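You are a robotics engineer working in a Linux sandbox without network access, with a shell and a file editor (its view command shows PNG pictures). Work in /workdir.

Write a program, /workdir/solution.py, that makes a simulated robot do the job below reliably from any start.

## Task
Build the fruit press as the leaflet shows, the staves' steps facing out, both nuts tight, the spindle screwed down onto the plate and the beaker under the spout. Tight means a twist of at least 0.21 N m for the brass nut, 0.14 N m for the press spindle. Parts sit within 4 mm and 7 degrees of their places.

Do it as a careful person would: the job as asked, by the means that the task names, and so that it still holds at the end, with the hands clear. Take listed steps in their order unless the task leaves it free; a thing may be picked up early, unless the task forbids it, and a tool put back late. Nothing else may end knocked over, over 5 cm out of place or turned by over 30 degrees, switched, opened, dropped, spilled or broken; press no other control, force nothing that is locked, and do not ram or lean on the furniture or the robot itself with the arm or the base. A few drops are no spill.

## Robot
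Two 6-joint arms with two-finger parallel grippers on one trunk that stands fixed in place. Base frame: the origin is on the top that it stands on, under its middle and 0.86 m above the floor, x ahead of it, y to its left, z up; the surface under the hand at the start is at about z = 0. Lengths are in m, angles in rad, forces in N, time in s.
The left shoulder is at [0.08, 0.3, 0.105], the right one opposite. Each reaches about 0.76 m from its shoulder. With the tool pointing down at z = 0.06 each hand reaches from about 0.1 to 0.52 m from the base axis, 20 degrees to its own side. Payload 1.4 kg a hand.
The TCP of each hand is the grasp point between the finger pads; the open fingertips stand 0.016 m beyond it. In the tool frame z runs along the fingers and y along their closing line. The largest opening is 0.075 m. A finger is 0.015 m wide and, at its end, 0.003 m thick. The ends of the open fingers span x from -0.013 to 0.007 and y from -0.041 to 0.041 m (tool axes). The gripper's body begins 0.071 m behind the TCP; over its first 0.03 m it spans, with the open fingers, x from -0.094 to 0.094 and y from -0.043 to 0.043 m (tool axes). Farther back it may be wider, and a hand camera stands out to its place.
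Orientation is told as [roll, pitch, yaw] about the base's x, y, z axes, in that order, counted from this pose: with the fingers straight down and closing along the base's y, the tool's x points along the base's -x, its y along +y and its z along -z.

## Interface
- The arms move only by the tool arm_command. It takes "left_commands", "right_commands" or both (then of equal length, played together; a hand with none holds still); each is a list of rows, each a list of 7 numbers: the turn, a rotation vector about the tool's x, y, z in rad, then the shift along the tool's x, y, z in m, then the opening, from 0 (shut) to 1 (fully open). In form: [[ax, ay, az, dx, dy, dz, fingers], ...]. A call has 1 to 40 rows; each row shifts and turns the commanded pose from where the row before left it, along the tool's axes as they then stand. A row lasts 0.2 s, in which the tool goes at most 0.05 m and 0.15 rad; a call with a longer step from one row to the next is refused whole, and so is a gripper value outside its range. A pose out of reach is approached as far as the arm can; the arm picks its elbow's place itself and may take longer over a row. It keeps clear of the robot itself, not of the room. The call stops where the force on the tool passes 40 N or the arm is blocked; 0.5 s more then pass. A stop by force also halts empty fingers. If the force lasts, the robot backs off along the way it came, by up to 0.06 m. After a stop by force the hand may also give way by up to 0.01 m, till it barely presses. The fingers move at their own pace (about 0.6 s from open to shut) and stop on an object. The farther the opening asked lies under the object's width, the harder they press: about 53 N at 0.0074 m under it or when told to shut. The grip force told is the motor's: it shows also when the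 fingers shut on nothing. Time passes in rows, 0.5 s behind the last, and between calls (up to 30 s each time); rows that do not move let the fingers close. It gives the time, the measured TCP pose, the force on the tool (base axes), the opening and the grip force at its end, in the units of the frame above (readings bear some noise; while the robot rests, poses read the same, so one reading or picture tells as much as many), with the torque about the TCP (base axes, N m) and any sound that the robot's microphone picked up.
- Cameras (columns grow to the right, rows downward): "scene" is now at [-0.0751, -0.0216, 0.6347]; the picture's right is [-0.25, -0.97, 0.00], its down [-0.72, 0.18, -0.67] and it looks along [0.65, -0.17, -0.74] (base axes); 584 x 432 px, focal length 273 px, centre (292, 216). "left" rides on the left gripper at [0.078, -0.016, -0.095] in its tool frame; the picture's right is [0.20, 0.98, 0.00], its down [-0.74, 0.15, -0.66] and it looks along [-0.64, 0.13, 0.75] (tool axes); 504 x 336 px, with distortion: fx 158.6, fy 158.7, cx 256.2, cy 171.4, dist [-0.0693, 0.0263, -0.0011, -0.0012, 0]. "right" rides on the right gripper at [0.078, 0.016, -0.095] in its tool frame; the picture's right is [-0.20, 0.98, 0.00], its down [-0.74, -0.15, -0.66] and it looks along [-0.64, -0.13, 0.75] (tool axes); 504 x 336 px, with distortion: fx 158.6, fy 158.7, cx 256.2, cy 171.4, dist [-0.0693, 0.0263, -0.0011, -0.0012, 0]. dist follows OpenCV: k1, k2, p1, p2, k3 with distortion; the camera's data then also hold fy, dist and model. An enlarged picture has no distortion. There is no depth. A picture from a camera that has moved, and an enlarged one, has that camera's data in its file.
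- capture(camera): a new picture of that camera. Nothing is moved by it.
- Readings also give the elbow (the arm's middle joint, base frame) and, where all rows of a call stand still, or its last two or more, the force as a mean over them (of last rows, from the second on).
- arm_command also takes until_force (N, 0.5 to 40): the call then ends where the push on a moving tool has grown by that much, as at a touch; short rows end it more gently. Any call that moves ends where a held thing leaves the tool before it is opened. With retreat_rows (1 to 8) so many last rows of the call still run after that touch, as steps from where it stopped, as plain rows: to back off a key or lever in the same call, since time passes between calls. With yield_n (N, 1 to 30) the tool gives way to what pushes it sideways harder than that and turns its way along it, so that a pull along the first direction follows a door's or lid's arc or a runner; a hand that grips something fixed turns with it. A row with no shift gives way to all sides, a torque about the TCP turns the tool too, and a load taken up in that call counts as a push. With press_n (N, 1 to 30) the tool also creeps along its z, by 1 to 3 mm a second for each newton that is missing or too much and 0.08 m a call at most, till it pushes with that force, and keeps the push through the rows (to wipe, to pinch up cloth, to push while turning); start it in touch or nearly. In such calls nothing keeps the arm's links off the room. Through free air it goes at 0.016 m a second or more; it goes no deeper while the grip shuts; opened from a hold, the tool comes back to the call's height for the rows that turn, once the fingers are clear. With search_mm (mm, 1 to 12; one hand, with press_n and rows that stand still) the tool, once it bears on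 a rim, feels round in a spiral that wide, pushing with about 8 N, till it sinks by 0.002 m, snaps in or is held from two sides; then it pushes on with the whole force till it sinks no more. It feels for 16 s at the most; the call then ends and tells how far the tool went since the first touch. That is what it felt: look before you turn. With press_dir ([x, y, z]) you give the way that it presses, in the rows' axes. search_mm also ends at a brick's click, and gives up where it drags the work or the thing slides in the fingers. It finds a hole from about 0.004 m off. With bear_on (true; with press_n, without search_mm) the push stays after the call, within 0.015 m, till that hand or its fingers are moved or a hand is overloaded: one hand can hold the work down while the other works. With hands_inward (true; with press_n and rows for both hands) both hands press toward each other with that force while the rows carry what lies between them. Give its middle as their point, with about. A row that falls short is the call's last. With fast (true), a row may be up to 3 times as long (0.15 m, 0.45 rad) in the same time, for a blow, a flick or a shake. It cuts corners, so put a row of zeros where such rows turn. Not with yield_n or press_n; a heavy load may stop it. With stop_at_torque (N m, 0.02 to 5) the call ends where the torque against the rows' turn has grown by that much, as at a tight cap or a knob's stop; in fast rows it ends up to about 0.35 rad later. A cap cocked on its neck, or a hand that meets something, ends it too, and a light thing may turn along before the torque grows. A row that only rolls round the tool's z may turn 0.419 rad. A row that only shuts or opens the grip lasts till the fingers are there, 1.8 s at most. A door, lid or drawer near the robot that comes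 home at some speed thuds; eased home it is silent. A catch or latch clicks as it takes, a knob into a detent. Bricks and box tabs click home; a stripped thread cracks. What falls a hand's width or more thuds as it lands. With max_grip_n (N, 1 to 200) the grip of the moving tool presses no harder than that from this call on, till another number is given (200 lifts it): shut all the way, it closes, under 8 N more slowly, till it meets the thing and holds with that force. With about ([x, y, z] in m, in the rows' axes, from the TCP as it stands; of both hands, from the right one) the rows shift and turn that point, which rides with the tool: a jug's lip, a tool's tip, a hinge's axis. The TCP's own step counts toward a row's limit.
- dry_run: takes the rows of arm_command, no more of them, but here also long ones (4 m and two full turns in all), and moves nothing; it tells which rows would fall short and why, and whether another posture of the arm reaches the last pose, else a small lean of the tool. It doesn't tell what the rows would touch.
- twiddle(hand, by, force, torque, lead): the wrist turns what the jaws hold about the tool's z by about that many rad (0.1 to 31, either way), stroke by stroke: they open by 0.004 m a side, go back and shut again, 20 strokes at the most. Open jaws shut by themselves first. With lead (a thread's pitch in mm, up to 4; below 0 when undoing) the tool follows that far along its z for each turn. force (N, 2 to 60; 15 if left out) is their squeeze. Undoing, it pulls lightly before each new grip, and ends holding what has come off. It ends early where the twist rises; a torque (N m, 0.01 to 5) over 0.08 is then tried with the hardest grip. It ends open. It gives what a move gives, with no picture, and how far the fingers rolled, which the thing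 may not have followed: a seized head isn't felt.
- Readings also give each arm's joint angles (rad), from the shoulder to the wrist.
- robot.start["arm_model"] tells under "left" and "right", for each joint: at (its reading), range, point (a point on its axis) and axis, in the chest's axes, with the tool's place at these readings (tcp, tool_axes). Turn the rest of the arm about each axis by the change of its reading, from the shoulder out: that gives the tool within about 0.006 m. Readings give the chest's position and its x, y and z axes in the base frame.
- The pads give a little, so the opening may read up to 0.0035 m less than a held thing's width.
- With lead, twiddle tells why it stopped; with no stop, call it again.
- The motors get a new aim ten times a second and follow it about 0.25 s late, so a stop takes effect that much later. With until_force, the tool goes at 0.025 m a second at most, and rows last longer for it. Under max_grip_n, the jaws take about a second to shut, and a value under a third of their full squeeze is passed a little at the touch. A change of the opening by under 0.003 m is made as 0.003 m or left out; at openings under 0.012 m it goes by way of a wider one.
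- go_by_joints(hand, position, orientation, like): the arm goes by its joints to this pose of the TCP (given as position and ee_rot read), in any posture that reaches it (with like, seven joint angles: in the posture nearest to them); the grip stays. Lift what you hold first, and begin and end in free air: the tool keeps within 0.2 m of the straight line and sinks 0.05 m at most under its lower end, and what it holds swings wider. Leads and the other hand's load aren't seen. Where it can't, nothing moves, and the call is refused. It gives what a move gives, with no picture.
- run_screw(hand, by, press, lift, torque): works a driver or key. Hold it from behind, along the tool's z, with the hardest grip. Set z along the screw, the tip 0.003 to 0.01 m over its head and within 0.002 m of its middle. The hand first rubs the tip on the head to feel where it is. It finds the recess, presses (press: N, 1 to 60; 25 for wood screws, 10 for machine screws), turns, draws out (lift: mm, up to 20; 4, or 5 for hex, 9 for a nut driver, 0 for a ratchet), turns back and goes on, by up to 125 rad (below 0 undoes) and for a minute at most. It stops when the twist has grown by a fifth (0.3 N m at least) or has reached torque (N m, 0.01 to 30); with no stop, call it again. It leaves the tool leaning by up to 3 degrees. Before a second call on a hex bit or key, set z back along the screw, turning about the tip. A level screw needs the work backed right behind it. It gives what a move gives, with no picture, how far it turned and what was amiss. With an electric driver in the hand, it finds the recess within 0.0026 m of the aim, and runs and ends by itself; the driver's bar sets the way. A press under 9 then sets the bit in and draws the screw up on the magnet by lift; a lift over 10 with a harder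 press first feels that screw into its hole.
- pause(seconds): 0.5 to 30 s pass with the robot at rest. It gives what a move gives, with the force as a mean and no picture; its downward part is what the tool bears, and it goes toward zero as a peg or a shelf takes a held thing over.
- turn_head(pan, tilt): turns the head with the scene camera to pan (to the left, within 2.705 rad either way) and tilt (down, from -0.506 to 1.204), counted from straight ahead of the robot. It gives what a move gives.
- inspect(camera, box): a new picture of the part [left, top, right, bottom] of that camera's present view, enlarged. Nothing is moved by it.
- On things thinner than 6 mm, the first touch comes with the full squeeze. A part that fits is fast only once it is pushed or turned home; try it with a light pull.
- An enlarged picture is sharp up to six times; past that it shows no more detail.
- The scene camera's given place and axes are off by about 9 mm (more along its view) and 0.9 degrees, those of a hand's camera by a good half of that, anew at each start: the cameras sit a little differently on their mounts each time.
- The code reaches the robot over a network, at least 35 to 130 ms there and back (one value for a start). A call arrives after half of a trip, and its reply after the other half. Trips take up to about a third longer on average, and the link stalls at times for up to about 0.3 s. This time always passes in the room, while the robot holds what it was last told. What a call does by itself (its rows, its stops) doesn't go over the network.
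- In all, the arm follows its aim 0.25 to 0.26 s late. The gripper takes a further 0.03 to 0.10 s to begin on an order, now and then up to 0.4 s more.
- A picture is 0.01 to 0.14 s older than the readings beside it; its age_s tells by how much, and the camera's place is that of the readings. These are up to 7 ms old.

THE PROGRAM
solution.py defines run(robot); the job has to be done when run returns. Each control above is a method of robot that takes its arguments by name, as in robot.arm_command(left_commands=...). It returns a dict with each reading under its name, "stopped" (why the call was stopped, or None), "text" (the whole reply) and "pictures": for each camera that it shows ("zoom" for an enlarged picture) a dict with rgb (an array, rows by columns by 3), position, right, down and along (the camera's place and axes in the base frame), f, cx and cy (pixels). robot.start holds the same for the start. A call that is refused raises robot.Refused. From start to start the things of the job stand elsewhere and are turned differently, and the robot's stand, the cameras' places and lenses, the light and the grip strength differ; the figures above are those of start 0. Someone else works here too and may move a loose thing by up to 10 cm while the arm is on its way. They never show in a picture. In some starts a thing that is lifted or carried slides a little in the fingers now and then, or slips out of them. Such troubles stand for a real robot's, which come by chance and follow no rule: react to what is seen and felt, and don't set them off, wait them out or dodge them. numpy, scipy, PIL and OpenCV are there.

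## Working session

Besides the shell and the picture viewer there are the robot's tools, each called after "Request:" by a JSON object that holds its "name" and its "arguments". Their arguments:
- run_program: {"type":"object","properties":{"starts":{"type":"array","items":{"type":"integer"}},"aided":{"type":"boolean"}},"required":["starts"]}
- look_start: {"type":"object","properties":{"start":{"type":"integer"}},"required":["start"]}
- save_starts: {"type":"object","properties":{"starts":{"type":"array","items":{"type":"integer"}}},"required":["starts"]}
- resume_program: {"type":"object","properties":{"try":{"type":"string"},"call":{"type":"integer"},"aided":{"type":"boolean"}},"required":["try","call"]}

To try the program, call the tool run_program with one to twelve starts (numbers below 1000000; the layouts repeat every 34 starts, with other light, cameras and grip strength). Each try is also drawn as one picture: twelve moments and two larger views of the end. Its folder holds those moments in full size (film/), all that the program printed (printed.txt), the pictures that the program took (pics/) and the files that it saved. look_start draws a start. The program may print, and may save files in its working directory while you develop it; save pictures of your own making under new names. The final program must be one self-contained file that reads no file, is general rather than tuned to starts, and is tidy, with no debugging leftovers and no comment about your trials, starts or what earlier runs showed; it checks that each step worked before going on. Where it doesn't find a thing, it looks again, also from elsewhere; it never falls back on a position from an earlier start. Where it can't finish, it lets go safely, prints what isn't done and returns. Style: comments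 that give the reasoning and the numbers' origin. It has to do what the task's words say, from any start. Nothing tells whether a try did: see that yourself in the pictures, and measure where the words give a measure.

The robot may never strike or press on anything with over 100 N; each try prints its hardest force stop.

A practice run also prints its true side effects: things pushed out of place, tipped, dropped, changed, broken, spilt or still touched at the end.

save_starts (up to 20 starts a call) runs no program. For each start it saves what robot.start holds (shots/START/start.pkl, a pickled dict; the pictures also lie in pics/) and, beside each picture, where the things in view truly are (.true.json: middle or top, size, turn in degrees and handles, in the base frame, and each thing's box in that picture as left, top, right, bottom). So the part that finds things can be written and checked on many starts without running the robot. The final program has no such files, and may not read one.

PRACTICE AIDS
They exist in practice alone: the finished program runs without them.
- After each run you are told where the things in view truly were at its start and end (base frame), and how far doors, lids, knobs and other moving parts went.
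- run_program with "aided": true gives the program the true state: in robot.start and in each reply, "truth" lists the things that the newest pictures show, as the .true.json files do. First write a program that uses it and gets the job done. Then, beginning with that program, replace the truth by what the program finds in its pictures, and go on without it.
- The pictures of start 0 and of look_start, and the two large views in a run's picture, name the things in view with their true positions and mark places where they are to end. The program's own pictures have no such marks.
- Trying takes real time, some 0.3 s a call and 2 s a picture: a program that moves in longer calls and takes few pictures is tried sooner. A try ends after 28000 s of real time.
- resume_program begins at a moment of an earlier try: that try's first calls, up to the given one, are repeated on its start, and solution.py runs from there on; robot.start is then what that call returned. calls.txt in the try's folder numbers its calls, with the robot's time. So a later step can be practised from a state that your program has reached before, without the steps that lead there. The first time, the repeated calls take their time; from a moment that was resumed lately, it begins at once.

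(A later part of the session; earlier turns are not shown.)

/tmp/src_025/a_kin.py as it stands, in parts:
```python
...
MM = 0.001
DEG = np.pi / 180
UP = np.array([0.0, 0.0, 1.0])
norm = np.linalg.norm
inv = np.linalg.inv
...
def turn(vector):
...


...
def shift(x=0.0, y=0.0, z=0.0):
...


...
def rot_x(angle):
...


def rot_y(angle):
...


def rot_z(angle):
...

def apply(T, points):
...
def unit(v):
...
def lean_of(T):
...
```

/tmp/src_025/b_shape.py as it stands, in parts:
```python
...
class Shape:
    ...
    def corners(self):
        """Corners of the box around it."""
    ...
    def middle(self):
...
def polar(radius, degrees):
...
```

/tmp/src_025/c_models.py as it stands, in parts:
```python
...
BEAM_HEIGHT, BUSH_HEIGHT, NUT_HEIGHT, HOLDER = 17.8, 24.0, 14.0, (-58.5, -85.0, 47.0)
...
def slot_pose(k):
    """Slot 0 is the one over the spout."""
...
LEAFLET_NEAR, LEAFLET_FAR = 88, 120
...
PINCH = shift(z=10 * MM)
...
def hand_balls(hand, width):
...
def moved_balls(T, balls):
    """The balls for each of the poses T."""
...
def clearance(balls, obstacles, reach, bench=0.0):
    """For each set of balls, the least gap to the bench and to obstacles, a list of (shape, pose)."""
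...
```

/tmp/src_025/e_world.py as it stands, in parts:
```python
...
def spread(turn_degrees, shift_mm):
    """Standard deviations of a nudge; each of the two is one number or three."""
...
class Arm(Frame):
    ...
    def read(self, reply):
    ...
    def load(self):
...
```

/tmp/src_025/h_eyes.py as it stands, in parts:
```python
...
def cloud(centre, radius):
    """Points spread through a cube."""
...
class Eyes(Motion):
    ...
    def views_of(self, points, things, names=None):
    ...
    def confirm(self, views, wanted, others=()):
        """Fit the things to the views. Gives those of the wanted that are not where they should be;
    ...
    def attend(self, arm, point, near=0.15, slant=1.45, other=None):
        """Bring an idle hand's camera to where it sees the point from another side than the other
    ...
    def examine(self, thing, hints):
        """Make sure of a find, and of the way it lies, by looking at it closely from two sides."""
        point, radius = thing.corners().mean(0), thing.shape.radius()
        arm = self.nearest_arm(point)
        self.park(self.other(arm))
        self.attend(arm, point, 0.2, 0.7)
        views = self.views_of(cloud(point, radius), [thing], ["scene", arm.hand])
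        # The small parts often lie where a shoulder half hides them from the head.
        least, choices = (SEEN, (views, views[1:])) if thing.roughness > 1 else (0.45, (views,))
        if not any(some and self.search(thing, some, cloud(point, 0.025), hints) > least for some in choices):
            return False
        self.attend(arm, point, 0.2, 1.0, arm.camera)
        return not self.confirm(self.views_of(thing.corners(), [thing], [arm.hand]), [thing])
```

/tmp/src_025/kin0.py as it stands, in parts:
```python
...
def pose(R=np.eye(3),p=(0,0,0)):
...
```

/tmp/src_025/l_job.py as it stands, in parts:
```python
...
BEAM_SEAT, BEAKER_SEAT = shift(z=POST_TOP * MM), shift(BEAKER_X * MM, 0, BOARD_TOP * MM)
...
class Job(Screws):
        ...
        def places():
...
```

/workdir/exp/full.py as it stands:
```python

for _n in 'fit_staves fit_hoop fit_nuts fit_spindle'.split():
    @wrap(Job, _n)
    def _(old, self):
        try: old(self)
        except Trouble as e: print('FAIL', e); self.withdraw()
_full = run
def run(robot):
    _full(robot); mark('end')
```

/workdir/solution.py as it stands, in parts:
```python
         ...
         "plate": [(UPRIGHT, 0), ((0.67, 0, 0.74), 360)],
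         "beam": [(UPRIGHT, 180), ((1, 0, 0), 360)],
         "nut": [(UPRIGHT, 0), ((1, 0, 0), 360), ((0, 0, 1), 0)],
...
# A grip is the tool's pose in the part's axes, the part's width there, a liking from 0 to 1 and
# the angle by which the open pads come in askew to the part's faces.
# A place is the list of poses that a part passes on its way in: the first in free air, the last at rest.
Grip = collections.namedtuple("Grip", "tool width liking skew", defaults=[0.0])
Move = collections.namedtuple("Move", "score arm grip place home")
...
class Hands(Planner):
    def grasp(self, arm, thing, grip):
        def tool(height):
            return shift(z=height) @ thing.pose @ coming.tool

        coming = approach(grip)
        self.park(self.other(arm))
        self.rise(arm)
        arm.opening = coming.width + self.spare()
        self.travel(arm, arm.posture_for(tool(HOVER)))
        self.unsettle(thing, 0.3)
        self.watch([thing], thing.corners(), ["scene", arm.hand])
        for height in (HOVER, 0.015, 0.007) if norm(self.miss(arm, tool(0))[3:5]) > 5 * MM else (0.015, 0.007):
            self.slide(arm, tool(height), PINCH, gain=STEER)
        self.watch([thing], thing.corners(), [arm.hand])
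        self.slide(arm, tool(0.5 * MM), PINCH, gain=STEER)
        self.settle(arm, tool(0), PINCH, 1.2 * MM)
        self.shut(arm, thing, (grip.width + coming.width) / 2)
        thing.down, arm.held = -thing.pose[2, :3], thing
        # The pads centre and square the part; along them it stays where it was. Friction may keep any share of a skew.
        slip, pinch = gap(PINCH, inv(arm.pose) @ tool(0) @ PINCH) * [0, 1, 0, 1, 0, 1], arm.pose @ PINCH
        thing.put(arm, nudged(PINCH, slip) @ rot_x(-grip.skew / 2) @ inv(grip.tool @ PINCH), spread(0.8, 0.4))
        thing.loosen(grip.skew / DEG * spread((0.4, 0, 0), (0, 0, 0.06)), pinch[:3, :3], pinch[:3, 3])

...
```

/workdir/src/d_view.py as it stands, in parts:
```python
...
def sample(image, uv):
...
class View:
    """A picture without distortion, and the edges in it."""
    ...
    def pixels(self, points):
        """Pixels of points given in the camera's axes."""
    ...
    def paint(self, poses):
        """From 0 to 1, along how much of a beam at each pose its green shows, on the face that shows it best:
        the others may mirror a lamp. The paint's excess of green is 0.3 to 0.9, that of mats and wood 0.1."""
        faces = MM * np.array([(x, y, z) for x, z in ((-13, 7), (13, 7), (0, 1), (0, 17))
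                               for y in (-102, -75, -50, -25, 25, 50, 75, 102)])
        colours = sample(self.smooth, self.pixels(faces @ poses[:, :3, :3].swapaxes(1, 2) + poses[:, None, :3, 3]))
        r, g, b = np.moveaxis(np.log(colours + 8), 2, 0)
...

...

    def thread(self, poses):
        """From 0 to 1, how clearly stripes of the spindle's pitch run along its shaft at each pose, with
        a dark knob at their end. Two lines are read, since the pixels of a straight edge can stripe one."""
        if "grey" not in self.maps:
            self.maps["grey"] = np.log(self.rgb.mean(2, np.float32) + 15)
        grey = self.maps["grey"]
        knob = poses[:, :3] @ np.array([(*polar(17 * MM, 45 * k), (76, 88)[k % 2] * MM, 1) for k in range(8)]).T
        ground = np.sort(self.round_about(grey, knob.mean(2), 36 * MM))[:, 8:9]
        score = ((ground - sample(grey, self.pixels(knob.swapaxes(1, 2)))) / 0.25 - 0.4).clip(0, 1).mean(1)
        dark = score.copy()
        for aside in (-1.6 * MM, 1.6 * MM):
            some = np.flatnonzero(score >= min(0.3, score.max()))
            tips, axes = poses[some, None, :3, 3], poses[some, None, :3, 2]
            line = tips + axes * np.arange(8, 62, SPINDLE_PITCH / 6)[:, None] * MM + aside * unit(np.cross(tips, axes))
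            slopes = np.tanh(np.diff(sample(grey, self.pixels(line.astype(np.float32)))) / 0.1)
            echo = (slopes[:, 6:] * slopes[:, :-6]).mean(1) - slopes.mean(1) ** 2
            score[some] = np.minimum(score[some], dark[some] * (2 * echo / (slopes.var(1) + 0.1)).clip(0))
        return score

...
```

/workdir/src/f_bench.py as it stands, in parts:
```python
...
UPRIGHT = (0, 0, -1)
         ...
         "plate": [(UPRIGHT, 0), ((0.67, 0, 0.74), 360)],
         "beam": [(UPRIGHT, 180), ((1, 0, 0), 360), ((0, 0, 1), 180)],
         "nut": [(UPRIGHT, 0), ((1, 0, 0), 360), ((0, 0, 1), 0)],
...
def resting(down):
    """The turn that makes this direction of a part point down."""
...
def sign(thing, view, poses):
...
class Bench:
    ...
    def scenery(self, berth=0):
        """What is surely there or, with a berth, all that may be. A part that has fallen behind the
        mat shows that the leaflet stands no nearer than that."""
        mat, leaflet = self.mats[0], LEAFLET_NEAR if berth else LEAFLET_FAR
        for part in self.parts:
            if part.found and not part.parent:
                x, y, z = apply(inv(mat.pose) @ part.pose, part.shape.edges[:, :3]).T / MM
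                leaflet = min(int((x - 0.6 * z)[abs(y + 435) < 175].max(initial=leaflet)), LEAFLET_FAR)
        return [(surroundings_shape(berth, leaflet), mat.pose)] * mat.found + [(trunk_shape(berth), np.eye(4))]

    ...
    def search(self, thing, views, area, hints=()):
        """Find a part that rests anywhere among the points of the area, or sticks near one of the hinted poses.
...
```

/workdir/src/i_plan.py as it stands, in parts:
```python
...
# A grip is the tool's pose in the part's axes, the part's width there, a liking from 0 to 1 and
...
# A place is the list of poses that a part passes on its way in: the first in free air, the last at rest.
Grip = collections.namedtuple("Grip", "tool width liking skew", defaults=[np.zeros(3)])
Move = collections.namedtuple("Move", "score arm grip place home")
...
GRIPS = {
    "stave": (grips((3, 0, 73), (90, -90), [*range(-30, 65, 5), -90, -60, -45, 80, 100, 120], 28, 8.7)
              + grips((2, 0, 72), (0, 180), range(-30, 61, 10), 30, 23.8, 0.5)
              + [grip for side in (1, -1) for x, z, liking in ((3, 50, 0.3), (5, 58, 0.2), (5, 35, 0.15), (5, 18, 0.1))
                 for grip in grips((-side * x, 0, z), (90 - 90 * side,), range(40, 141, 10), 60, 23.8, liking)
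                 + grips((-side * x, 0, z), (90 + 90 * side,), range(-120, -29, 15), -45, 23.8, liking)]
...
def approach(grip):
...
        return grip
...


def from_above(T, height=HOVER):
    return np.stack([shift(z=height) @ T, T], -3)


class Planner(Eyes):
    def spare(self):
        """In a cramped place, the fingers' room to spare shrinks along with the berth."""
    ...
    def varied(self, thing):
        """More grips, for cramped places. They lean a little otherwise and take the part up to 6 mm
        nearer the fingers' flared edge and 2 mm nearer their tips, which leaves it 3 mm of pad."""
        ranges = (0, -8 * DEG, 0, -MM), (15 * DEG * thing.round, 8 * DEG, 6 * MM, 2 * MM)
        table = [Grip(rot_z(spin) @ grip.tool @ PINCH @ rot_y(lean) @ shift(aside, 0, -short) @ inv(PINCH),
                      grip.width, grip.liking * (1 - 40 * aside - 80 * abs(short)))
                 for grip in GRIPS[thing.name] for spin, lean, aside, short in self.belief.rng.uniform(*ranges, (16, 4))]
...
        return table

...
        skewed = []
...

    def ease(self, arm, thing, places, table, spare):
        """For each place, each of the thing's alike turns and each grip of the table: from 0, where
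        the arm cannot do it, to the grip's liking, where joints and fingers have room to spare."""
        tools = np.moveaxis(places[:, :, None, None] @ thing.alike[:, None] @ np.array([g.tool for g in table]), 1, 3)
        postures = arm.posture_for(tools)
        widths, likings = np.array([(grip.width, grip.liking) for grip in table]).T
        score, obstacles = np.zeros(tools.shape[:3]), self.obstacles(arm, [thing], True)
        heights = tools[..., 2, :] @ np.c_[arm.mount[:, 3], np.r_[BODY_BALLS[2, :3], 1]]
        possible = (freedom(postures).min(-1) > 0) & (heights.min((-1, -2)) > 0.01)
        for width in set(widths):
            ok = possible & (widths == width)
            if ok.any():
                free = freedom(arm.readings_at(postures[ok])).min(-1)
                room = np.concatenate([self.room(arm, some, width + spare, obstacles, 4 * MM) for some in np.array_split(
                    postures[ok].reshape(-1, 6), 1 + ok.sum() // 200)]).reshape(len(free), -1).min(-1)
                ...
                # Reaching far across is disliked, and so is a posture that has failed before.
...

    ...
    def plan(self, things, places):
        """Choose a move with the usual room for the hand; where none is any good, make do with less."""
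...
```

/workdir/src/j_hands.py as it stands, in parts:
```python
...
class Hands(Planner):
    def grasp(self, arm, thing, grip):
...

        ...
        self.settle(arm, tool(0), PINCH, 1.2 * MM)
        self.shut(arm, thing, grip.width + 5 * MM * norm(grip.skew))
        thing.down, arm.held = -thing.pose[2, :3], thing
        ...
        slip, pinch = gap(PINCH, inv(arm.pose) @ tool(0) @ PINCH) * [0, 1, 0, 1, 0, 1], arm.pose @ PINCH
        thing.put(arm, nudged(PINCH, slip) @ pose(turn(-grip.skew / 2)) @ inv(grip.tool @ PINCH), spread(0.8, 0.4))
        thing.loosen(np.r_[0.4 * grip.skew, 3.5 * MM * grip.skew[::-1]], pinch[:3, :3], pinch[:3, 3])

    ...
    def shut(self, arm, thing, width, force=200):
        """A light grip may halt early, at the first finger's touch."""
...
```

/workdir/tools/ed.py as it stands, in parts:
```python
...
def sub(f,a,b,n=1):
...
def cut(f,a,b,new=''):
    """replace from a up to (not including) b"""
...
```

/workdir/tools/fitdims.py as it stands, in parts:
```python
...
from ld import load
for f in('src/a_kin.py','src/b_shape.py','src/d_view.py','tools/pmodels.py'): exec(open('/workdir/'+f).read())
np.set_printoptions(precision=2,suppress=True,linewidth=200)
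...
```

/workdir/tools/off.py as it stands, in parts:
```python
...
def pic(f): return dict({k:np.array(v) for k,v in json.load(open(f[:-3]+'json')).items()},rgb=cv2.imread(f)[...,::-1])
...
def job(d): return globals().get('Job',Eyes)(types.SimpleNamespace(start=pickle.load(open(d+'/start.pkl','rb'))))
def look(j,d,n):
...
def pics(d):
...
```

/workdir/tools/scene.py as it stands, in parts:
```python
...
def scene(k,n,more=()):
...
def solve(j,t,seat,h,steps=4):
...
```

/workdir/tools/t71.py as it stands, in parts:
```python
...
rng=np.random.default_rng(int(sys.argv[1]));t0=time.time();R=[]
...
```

View /workdir/v/a.png

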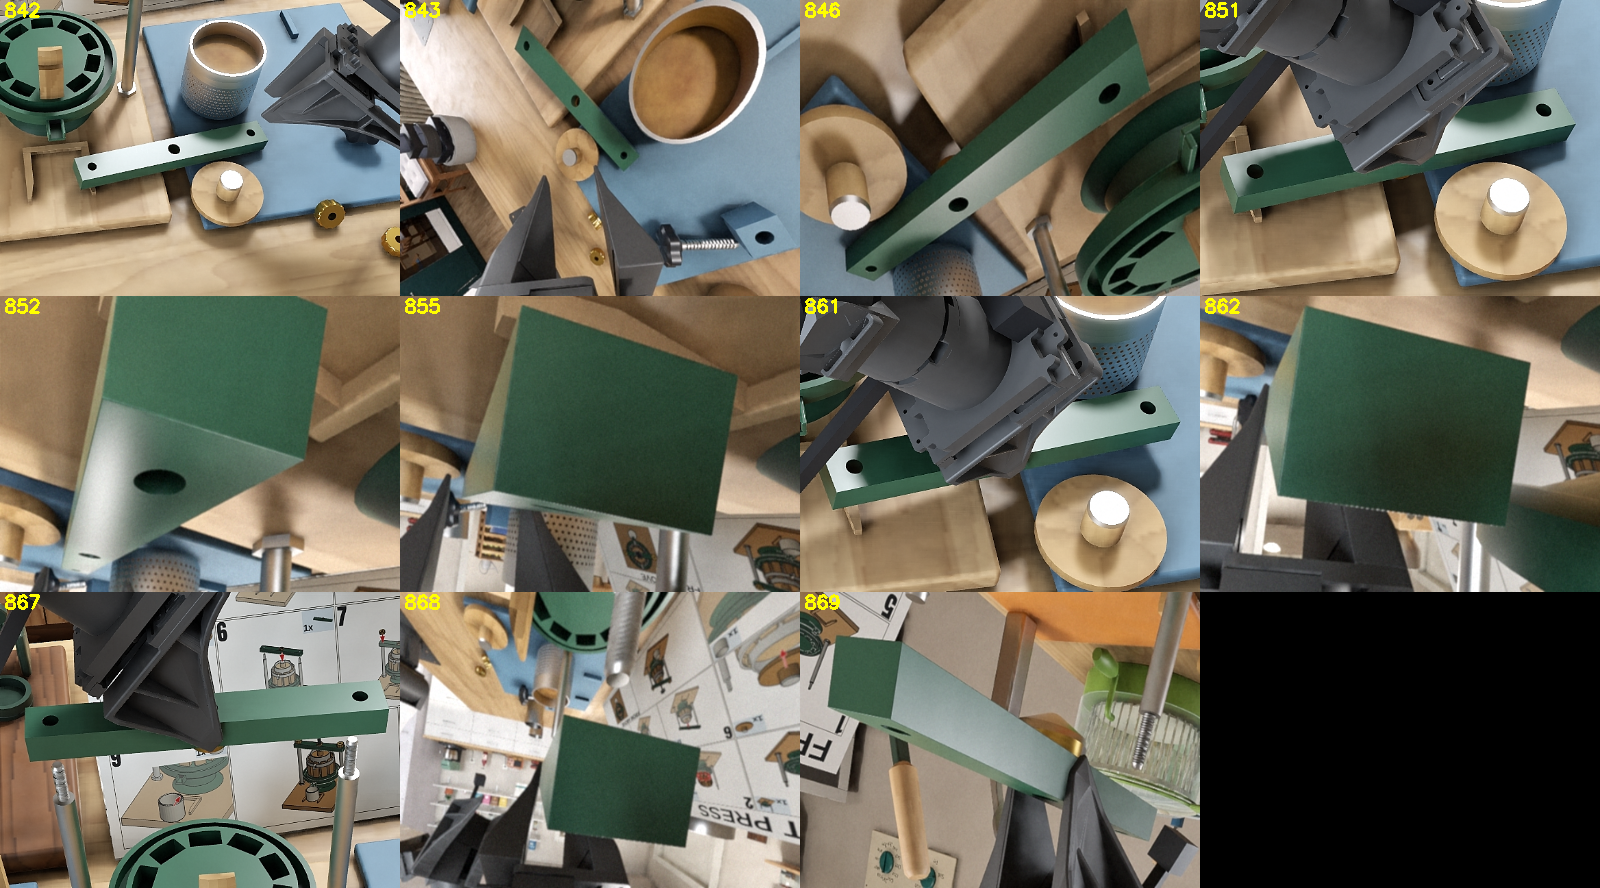

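```bash
cd /workdir && cp -r src /tmp/src_025 && python - <<'E'
exec(open('tools/ed.py').read())
f='src/i_plan.py'
sub(f,'''# the angle by which the open pads come in askew to the part's faces.''','''# the turn, in the tool's axes, by which the open pads come in askew to the part's faces.''')
sub(f,'defaults=[0.0]','defaults=[np.zeros(3)]')
cut(f,'''    """The grip before the fingers shut.''','''def from_above(''','''    """The grip before the fingers shut. Askew, some 20 mm of pad take up more of the opening."""
    if not grip.skew.any():
        return grip
    return Grip(grip.tool @ PINCH @ pose(turn(grip.skew)) @ inv(PINCH), grip.width + round(20 * norm(grip.skew)) * MM, grip.liking)


''')
cut(f,'''        """More grips, for cramped places.''','''    def ease(''','''        """More grips, for cramped places. They lean a little otherwise and take the part up to 6 mm
        nearer the fingers' flared edge and 2 mm nearer their tips, which leaves it 3 mm of pad."""
        ranges = (0, -8 * DEG, 0, -MM), (15 * DEG * thing.round, 8 * DEG, 6 * MM, 2 * MM)
        table = [Grip(rot_z(spin) @ grip.tool @ PINCH @ rot_y(lean) @ shift(aside, 0, -short) @ inv(PINCH),
                      grip.width, grip.liking * (1 - 40 * aside - 80 * abs(short)))
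                 for grip in GRIPS[thing.name] for spin, lean, aside, short in self.belief.rng.uniform(*ranges, (16, 4))]
        if thing.name in ("stave", "beam") and lean_of(thing.pose) > 15 * DEG:
            table += self.askew(thing, table)
        return table

    def askew(self, thing, table):
        """A fallen part can roll or swivel to meet the pads, so the hand may come askew, which gains it
        up to 11 cm of reach. It then goes deeper, lest the higher finger slip over the top."""
        skewed = []
        for share, angle in enumerate(np.array([9, 17, 25]) * DEG):
            skews = angle * unit(self.belief.rng.normal(size=(len(table), 3)) * (1, 0, 0.7))
            some = [Grip(tool @ shift(z=0.4 * width * abs(skew[0])), width, liking / (1 + 5 * angle), skew)
                    for (tool, width, liking, _), skew in zip(table[share::2], skews)]
            fingers = hand_balls("left", approach(some[0]).width - some[0].width + self.spare())
            fingers = fingers[fingers[:, 2] > -0.025]
            for grip, T in zip(some, [approach(grip).tool for grip in some]):
                skewed.append((grip, moved_balls(T, fingers + np.sign(fingers) * (0, grip.width / 2, 0, 0))))
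        gaps = clearance(np.array([balls for _, balls in skewed]), [(thing.shape, np.eye(4))], 3 * MM, -1)
        return [grip for (grip, _), room in zip(skewed, gaps) if room > 2 * MM]

''')
f='src/j_hands.py'
sub(f,'rot_x(-grip.skew / 2)','pose(turn(-grip.skew / 2))')
sub(f,'grip.skew / DEG * spread((0.4, 0, 0), (0, 0, 0.06))','np.r_[0.4 * grip.skew, 3.5 * MM * grip.skew[::-1]]')
sub(f,'(grip.width + coming.width) / 2','grip.width + 5 * MM * norm(grip.skew)')
sub('src/f_bench.py','"beam": [(UPRIGHT, 180), ((1, 0, 0), 360)]','"beam": [(UPRIGHT, 180), ((1, 0, 0), 360), ((0, 0, 1), 180)]')
f='src/d_view.py'
sub(f,'''        return ((2 * g - r - b > 0.25) & (g > r)).reshape(len(poses), 4, -1).mean(2).max(1)
''','''        return ((2 * g - r - b > 0.25) & (g > r)).reshape(len(poses), 4, -1).mean(2).max(1) * (0.4 + 0.6 * self.bush(poses))

    def bush(self, poses):
        """Whether a beam at each pose is the right way round: of its two broad faces, only the top shows brass."""
        facing = -(unit(poses[:, :3, 3]) * poses[:, :3, 2]).sum(1)
        face = poses @ pose(place=UP * np.where(facing > 0, BEAM_HEIGHT + 3, -3)[:, None] * MM)
        ring = np.array([(*polar(radius * MM, a), 0, 1) for radius in (6, 10) for a in range(0, 360, 30)])
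        r, g, b = np.moveaxis(np.log(sample(self.smooth, self.pixels(ring @ face[:, :3].swapaxes(1, 2))) + 8), 2, 0)
        brass = (r > g - 0.03) & ((2 * g - r - b > 0.25) | (g > np.log(223)) & (g > b + 0.05))
        return ((brass.mean(1) > 0.3) == (facing > 0)) & (abs(facing) > 0.15)
''')
E
cat > tools/t73.py <<'E'
exec(open('/workdir/tools/off.py').read())
FL=shift(z=.0089)@rot_y(np.pi)@shift(z=-.0089)
for d in sorted(glob.glob('runs/025_*'))+sorted(glob.glob('runs/023_*')):
    j=job(d);out=[]
    ns=[int(l.split()[0]) for l in open(d+'/log.txt') if ' look ' in l and 'beam' in l.split('|')[0] and 'MISS' not in l and 'stand' not in l]
    for n in ns[:14 if '025' in d else 2]:
        try: V,w,o=look(j,d,n)
        except Exception: continue
        s=''
        for v in V:
            T=inv(v.camera.pose)@j.beam.pose;b=v.bush(np.array([T,T@FL]));s+=('sS' if v.camera is j.head else 'hH')[int(b[0])] if b[0]!=b[1] else '.'
        out.append('%d:%d%s'%(n,lean_of(j.beam.pose)/DEG,s))
    print(d[5:],*out)
E
export OMP_NUM_THREADS=1; sed -i 's/round(m.grip.skew\/DEG)/round(norm(m.grip.skew)\/DEG)/' tools/scene.py; sed -i 's/all(g.skew for/all(g.skew.any() for/; s/t0<100/t0<45/' tools/t71.py
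timeout 100 python tools/t71.py 1 & timeout 100 python tools/t73.py; wait; python - <<'E'
import pickle,collections
print(collections.Counter(r[-1] for r in pickle.load(open('/tmp/cov1.pkl','rb'))))
E
```

```text
025_start215 299:0sH 302:0H 314:0sH 349:37H 361:37H 373:37H 385:37. 397:37H 409:37H 421:37. 433:37H
025_start217 260:0SH 263:0H 274:1sH 324:101H 329:101SH 332:101H 356:1H 367:0SH 370:0H 375:0sH
025_start221 291:0sH 294:0H 306:0sH 357:32H 375:32SH 378:32. 388:33S. 392:0s. 403:0s. 411:0sH 414:0H 419:0sH
025_start223 556:0SH 559:0H 565:1sH 605:33H 617:33H 622:33SH 625:33H 648:35H 660:35. 665:35SH 668:34H 738:2H 742:2sH 745:1H
023_start124 931:0SH 934:0H
023_start125 891:0SH 894:0H
023_start129 1003:0sH 1006:0H
023_start32 899:0SH 902:0H
023_start33 1035:0SH 1038:0H
023_start43 2200:0SH 2203:0H
023_start68 957:0SH 960:0H
023_start69 842:0SH 845:0H
023_start72 760:0SH 763:0H
023_start98 934:0SH 937:0H
Counter({'b25': 47, 'b11s': 12, 'none': 4, 'b11': 2})
```

```bash
cd /workdir && python - <<'E'
exec(open('tools/ed.py').read())
f='src/i_plan.py'
cut(f,'''        skewed = []
''','''    def ease(''','''        def fingertips(grip):
            balls = hand_balls("left", grip.width + self.spare())
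            return moved_balls(grip.tool, balls[balls[:, 2] > -0.025])

        rng, count = self.belief.rng, len(table)
        skews = rng.choice([9, 17, 25], (count, 1)) * DEG * unit(rng.normal(size=(count, 3)) * (1, 0, 0.7))
        table = [Grip(tool @ shift(z=0.4 * width * abs(skew[0])), width, liking / (1 + 5 * norm(skew)), skew)
                 for (tool, width, liking, _), skew in zip(table, skews)]
        rooms = clearance(np.array([fingertips(approach(grip)) for grip in table]), [(thing.shape, np.eye(4))], 3 * MM, -1)
        return [grip for grip, room in zip(table, rooms) if room > 2 * MM]

''')
sub(f,'''    return Grip(grip.tool @ PINCH @ pose(turn(grip.skew)) @ inv(PINCH), grip.width + round(20 * norm(grip.skew)) * MM, grip.liking)''',
'''    return Grip(grip.tool @ PINCH @ pose(turn(grip.skew)) @ inv(PINCH), grip.width + round(20 * norm(grip.skew)) * MM,
                grip.liking)''')
E
cat > tools/t74.py <<'E'
exec(open('/workdir/tools/off.py').read())
Job.allows=lambda *a:True
for k,n in ((223,846),(223,738),(217,356),(217,324),(221,357),(215,349)):
    d='runs/025_start%d'%k;j=job(d);V,w,o=look(j,d,n);V=[View(pic(pics(d)[n-4]),j.head)]+V;t=j.beam;a=lean_of(t.pose)
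    s=j.search(t,V,cloud(t.corners().mean(0),.025),[t.pose]);print(k,n,round(a/DEG),'->',round(lean_of(t.pose)/DEG),round(s,2))
try: _,m=j.plan([t],j.stand.pose@BEAM_SEAT@np.array([shift(z=.046),np.eye(4)])[None]);print(j.berth,m.score,m.grip.width,m.grip.skew/DEG,m.home)
except Trouble as e: print(e)
E
cat > tools/t69.py <<'E'
exec(open('/workdir/tools/scene.py').read())
j=scene(215,9);t=j.staves[9]
t.value=shift(.547,.35,.017)@rot_z(-6*DEG)@rot_x(-8*DEG)@rot_z(np.pi)@resting((0,-1,0))@shift(*-t.shape.middle());t.parent=None
print(solve(j,t,slot_pose(0),.034))
d='runs/025_start221';j=job(d);look(j,d,567);print(solve(j,j.staves[8],slot_pose(0),.034))
E
export OMP_NUM_THREADS=1; timeout 120 python tools/t69.py > /tmp/a.txt 2>&1 & timeout 120 python tools/t74.py; wait; cat /tmp/a.txt
```

```text
223 846 6 -> 6 0.57
223 738 2 -> 178 0.8
217 356 1 -> 0 0.84
217 324 102 -> 35 0.77
221 357 33 -> 33 0.8
215 349 37 -> 37 0.84
no grip takes the beam to its place
['l b18 0.018 sk9 w14 22s', 'l b25 0.203 sk0 w8 0s', 'r b25 0.513 sk0 w8 0s HOME']
['l b11 0.002 sk9 w23 11s', 'l b25 0.100 sk0 w23 0s', 'l b25 0.481 sk0 w23 0s HOME']
```

```bash
cd /workdir && python - <<'E'
exec(open('tools/ed.py').read())
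f='src/d_view.py'
sub(f,' * (0.4 + 0.6 * self.bush(poses))','')
cut(f,'''    def bush(''','''    def thread(''','''    def bush(self, T):
        """Of a beam's two broad faces only the top shows brass. 1 where that agrees with this pose,
        -1 where it does not, 0 where the faces are seen edge-on."""
        facing = -unit(T[:3, 3]) @ T[:3, 2]
        height = BEAM_HEIGHT + 3 if facing > 0 else -3
        ring = MM * np.array([(*polar(radius, a), height) for radius in (6, 10) for a in range(0, 360, 30)])
        r, g, b = np.log(sample(self.smooth, self.pixels(apply(T, ring)[None]))[0] + 8).T
        brass = (r > g - 0.03) & ((2 * g - r - b > 0.25) | (g > np.log(223)) & (g > b + 0.05))
        return np.sign((brass.mean() - 0.3) * facing) * (abs(facing) > 0.15)

''')
f='src/f_bench.py'
sub(f,', ((0, 0, 1), 180)]',']')
sub(f,'''        """What is surely there or, with a berth, all that may be. A part that has fallen behind the
        mat shows that the leaflet stands no nearer than that."""
        mat, leaflet = self.mats[0], LEAFLET_NEAR if berth else LEAFLET_FAR
''','''        """What is surely there or, with a berth of 5 mm and more, all that may be. A part that has
        fallen behind the mat shows that the leaflet stands no nearer than that."""
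        mat, leaflet = self.mats[0], int(np.interp(berth, (2, 5), (LEAFLET_FAR, LEAFLET_NEAR)))
''')
sub('src/h_eyes.py','''        return not self.confirm(self.views_of(thing.corners(), [thing], [arm.hand]), [thing])
''','''        second = self.views_of(thing.corners(), [thing], [arm.hand])
        if self.confirm(second, [thing]):
            return False
        # The beam's outline hardly tells which way up it is.
        if thing is self.beam and sum(view.bush(T) for view, T in first + [(view, inv(view.camera.pose) @ thing.pose)
                                                                           for view in second]) < 0:
            thing.value = thing.value @ shift(z=BEAM_HEIGHT * MM) @ rot_y(np.pi)
        return True
''')
cut('src/h_eyes.py','''        self.attend(arm, point, 0.2, 1.0, arm.camera)
''','''            thing.value = thing.value @ shift(z=BEAM''','''        right_way_up = votes(views)
        self.attend(arm, point, 0.2, 1.0, arm.camera)
        views = self.views_of(thing.corners(), [thing], [arm.hand])
        if self.confirm(views, [thing]):
            return False
        if right_way_up + votes(views) < 0:
''')
sub('src/h_eyes.py','''closely from two sides."""
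''','''closely from two sides."""
        def votes(some):
            # The beam's outline hardly tells which way up it is.
            return sum(view.bush(inv(view.camera.pose) @ thing.pose) for view in some if thing is self.beam)

''')
E
tail -26 src/h_eyes.py
cat > tools/t74.py <<'E'
exec(open('/workdir/tools/off.py').read())
Job.allows=lambda *a:True
for k,n in ((223,846),(223,738),(217,356),(217,324),(221,357),(223,605),(215,349)):
    d='runs/025_start%d'%k;j=job(d);V,w,o=look(j,d,n);V=[View(pic(pics(d)[n-4]),j.head)]+V;t=j.beam;a=lean_of(t.pose)
    print(k,n,round(a/DEG),[float(v.bush(inv(v.camera.pose)@t.pose)) for v in V])
    if n in (846,738):
        j.park=j.attend=lambda *a:1;j.views_of=lambda p,t,names:V[-len(names):];print(j.examine(t,[t.pose]),lean_of(t.pose)/DEG)
    if n in (846,605,349):
        try: _,m=j.plan([t],j.stand.pose@BEAM_SEAT@np.array([shift(z=.046),np.eye(4)])[None]);print(j.berth,m.score,m.grip.width,m.grip.skew/DEG,m.home)
        except Trouble as e: print(e)
E
export OMP_NUM_THREADS=1; timeout 120 python tools/t74.py
```

```text
    def examine(self, thing, hints):
        """Make sure of a find, and of the way it lies, by looking at it closely from two sides."""
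        def votes(some):
            # The beam's outline hardly tells which way up it is.
            return sum(view.bush(inv(view.camera.pose) @ thing.pose) for view in some if thing is self.beam)

        point, radius = thing.corners().mean(0), thing.shape.radius()
        arm = self.nearest_arm(point)
        self.park(self.other(arm))
        self.attend(arm, point, 0.2, 0.7)
        views = self.views_of(cloud(point, radius), [thing], ["scene", arm.hand])
        # The small parts often lie where a shoulder half hides them from the head.
        least, choices = (SEEN, (views, views[1:])) if thing.roughness > 1 else (0.45, (views,))
        if not any(some and self.search(thing, some, cloud(point, 0.025), hints) > least for some in choices):
            return False
        right_way_up = votes(views)
        self.attend(arm, point, 0.2, 1.0, arm.camera)
        views = self.views_of(thing.corners(), [thing], [arm.hand])
        if self.confirm(views, [thing]):
            return False
        if right_way_up + votes(views) < 0:
            thing.value = thing.value @ shift(z=BEAM_HEIGHT * MM) @ rot_y(np.pi)
        return True


223 846 6 [-1.0, -1.0]
True 174.4094752487015
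no grip takes the beam to its place
223 738 2 [-1.0, 1.0]
True 2.1686327534348386
217 356 1 [1.0, 1.0]
217 324 102 [1.0, 1.0]
221 357 33 [1.0, 1.0]
223 605 33 [1.0, 1.0]
4 0.29623920539206755 0.0242 [0. 0. 0.] True
215 349 37 [1.0, 1.0]
4 0.04546908921005459 0.0242 [0. 0. 0.] False
```

```bash
cd /workdir && python tools/build.py exp/full.py 5600 && (OMP_NUM_THREADS=1 PYTHONUNBUFFERED=1 timeout 80 python tools/mock.py 1 2>&1 | tail -5); echo; python tools/build.py final && awk 'length>130' solution.py | wc -l && grep -c "practice\|_pk" solution.py; python -c "import solution" && cp -r src /tmp/src_026 && cp solution.py /tmp/solution_026.py
```

```text
1 mat 0.69 0.78 0.74 0.78 0.80 0.73 0.74 0.72 0.70 hoop 0.78 stand 0.84 mat 0.68 0.78 0.67 beam 0.72 [ 0.5  0.  -0.1  0.3 -0.3 -0.7] t 0.4 5.7
   
D3 D3 
0
0
```

```bash
cd /workdir && cmp solution.py /tmp/solution_026.py && echo final-in-place && ls runs | cut -d_ -f1 | sort -u | tail -2; pgrep -af "mock|t7" | head
```

```text
final-in-place
024
025
```

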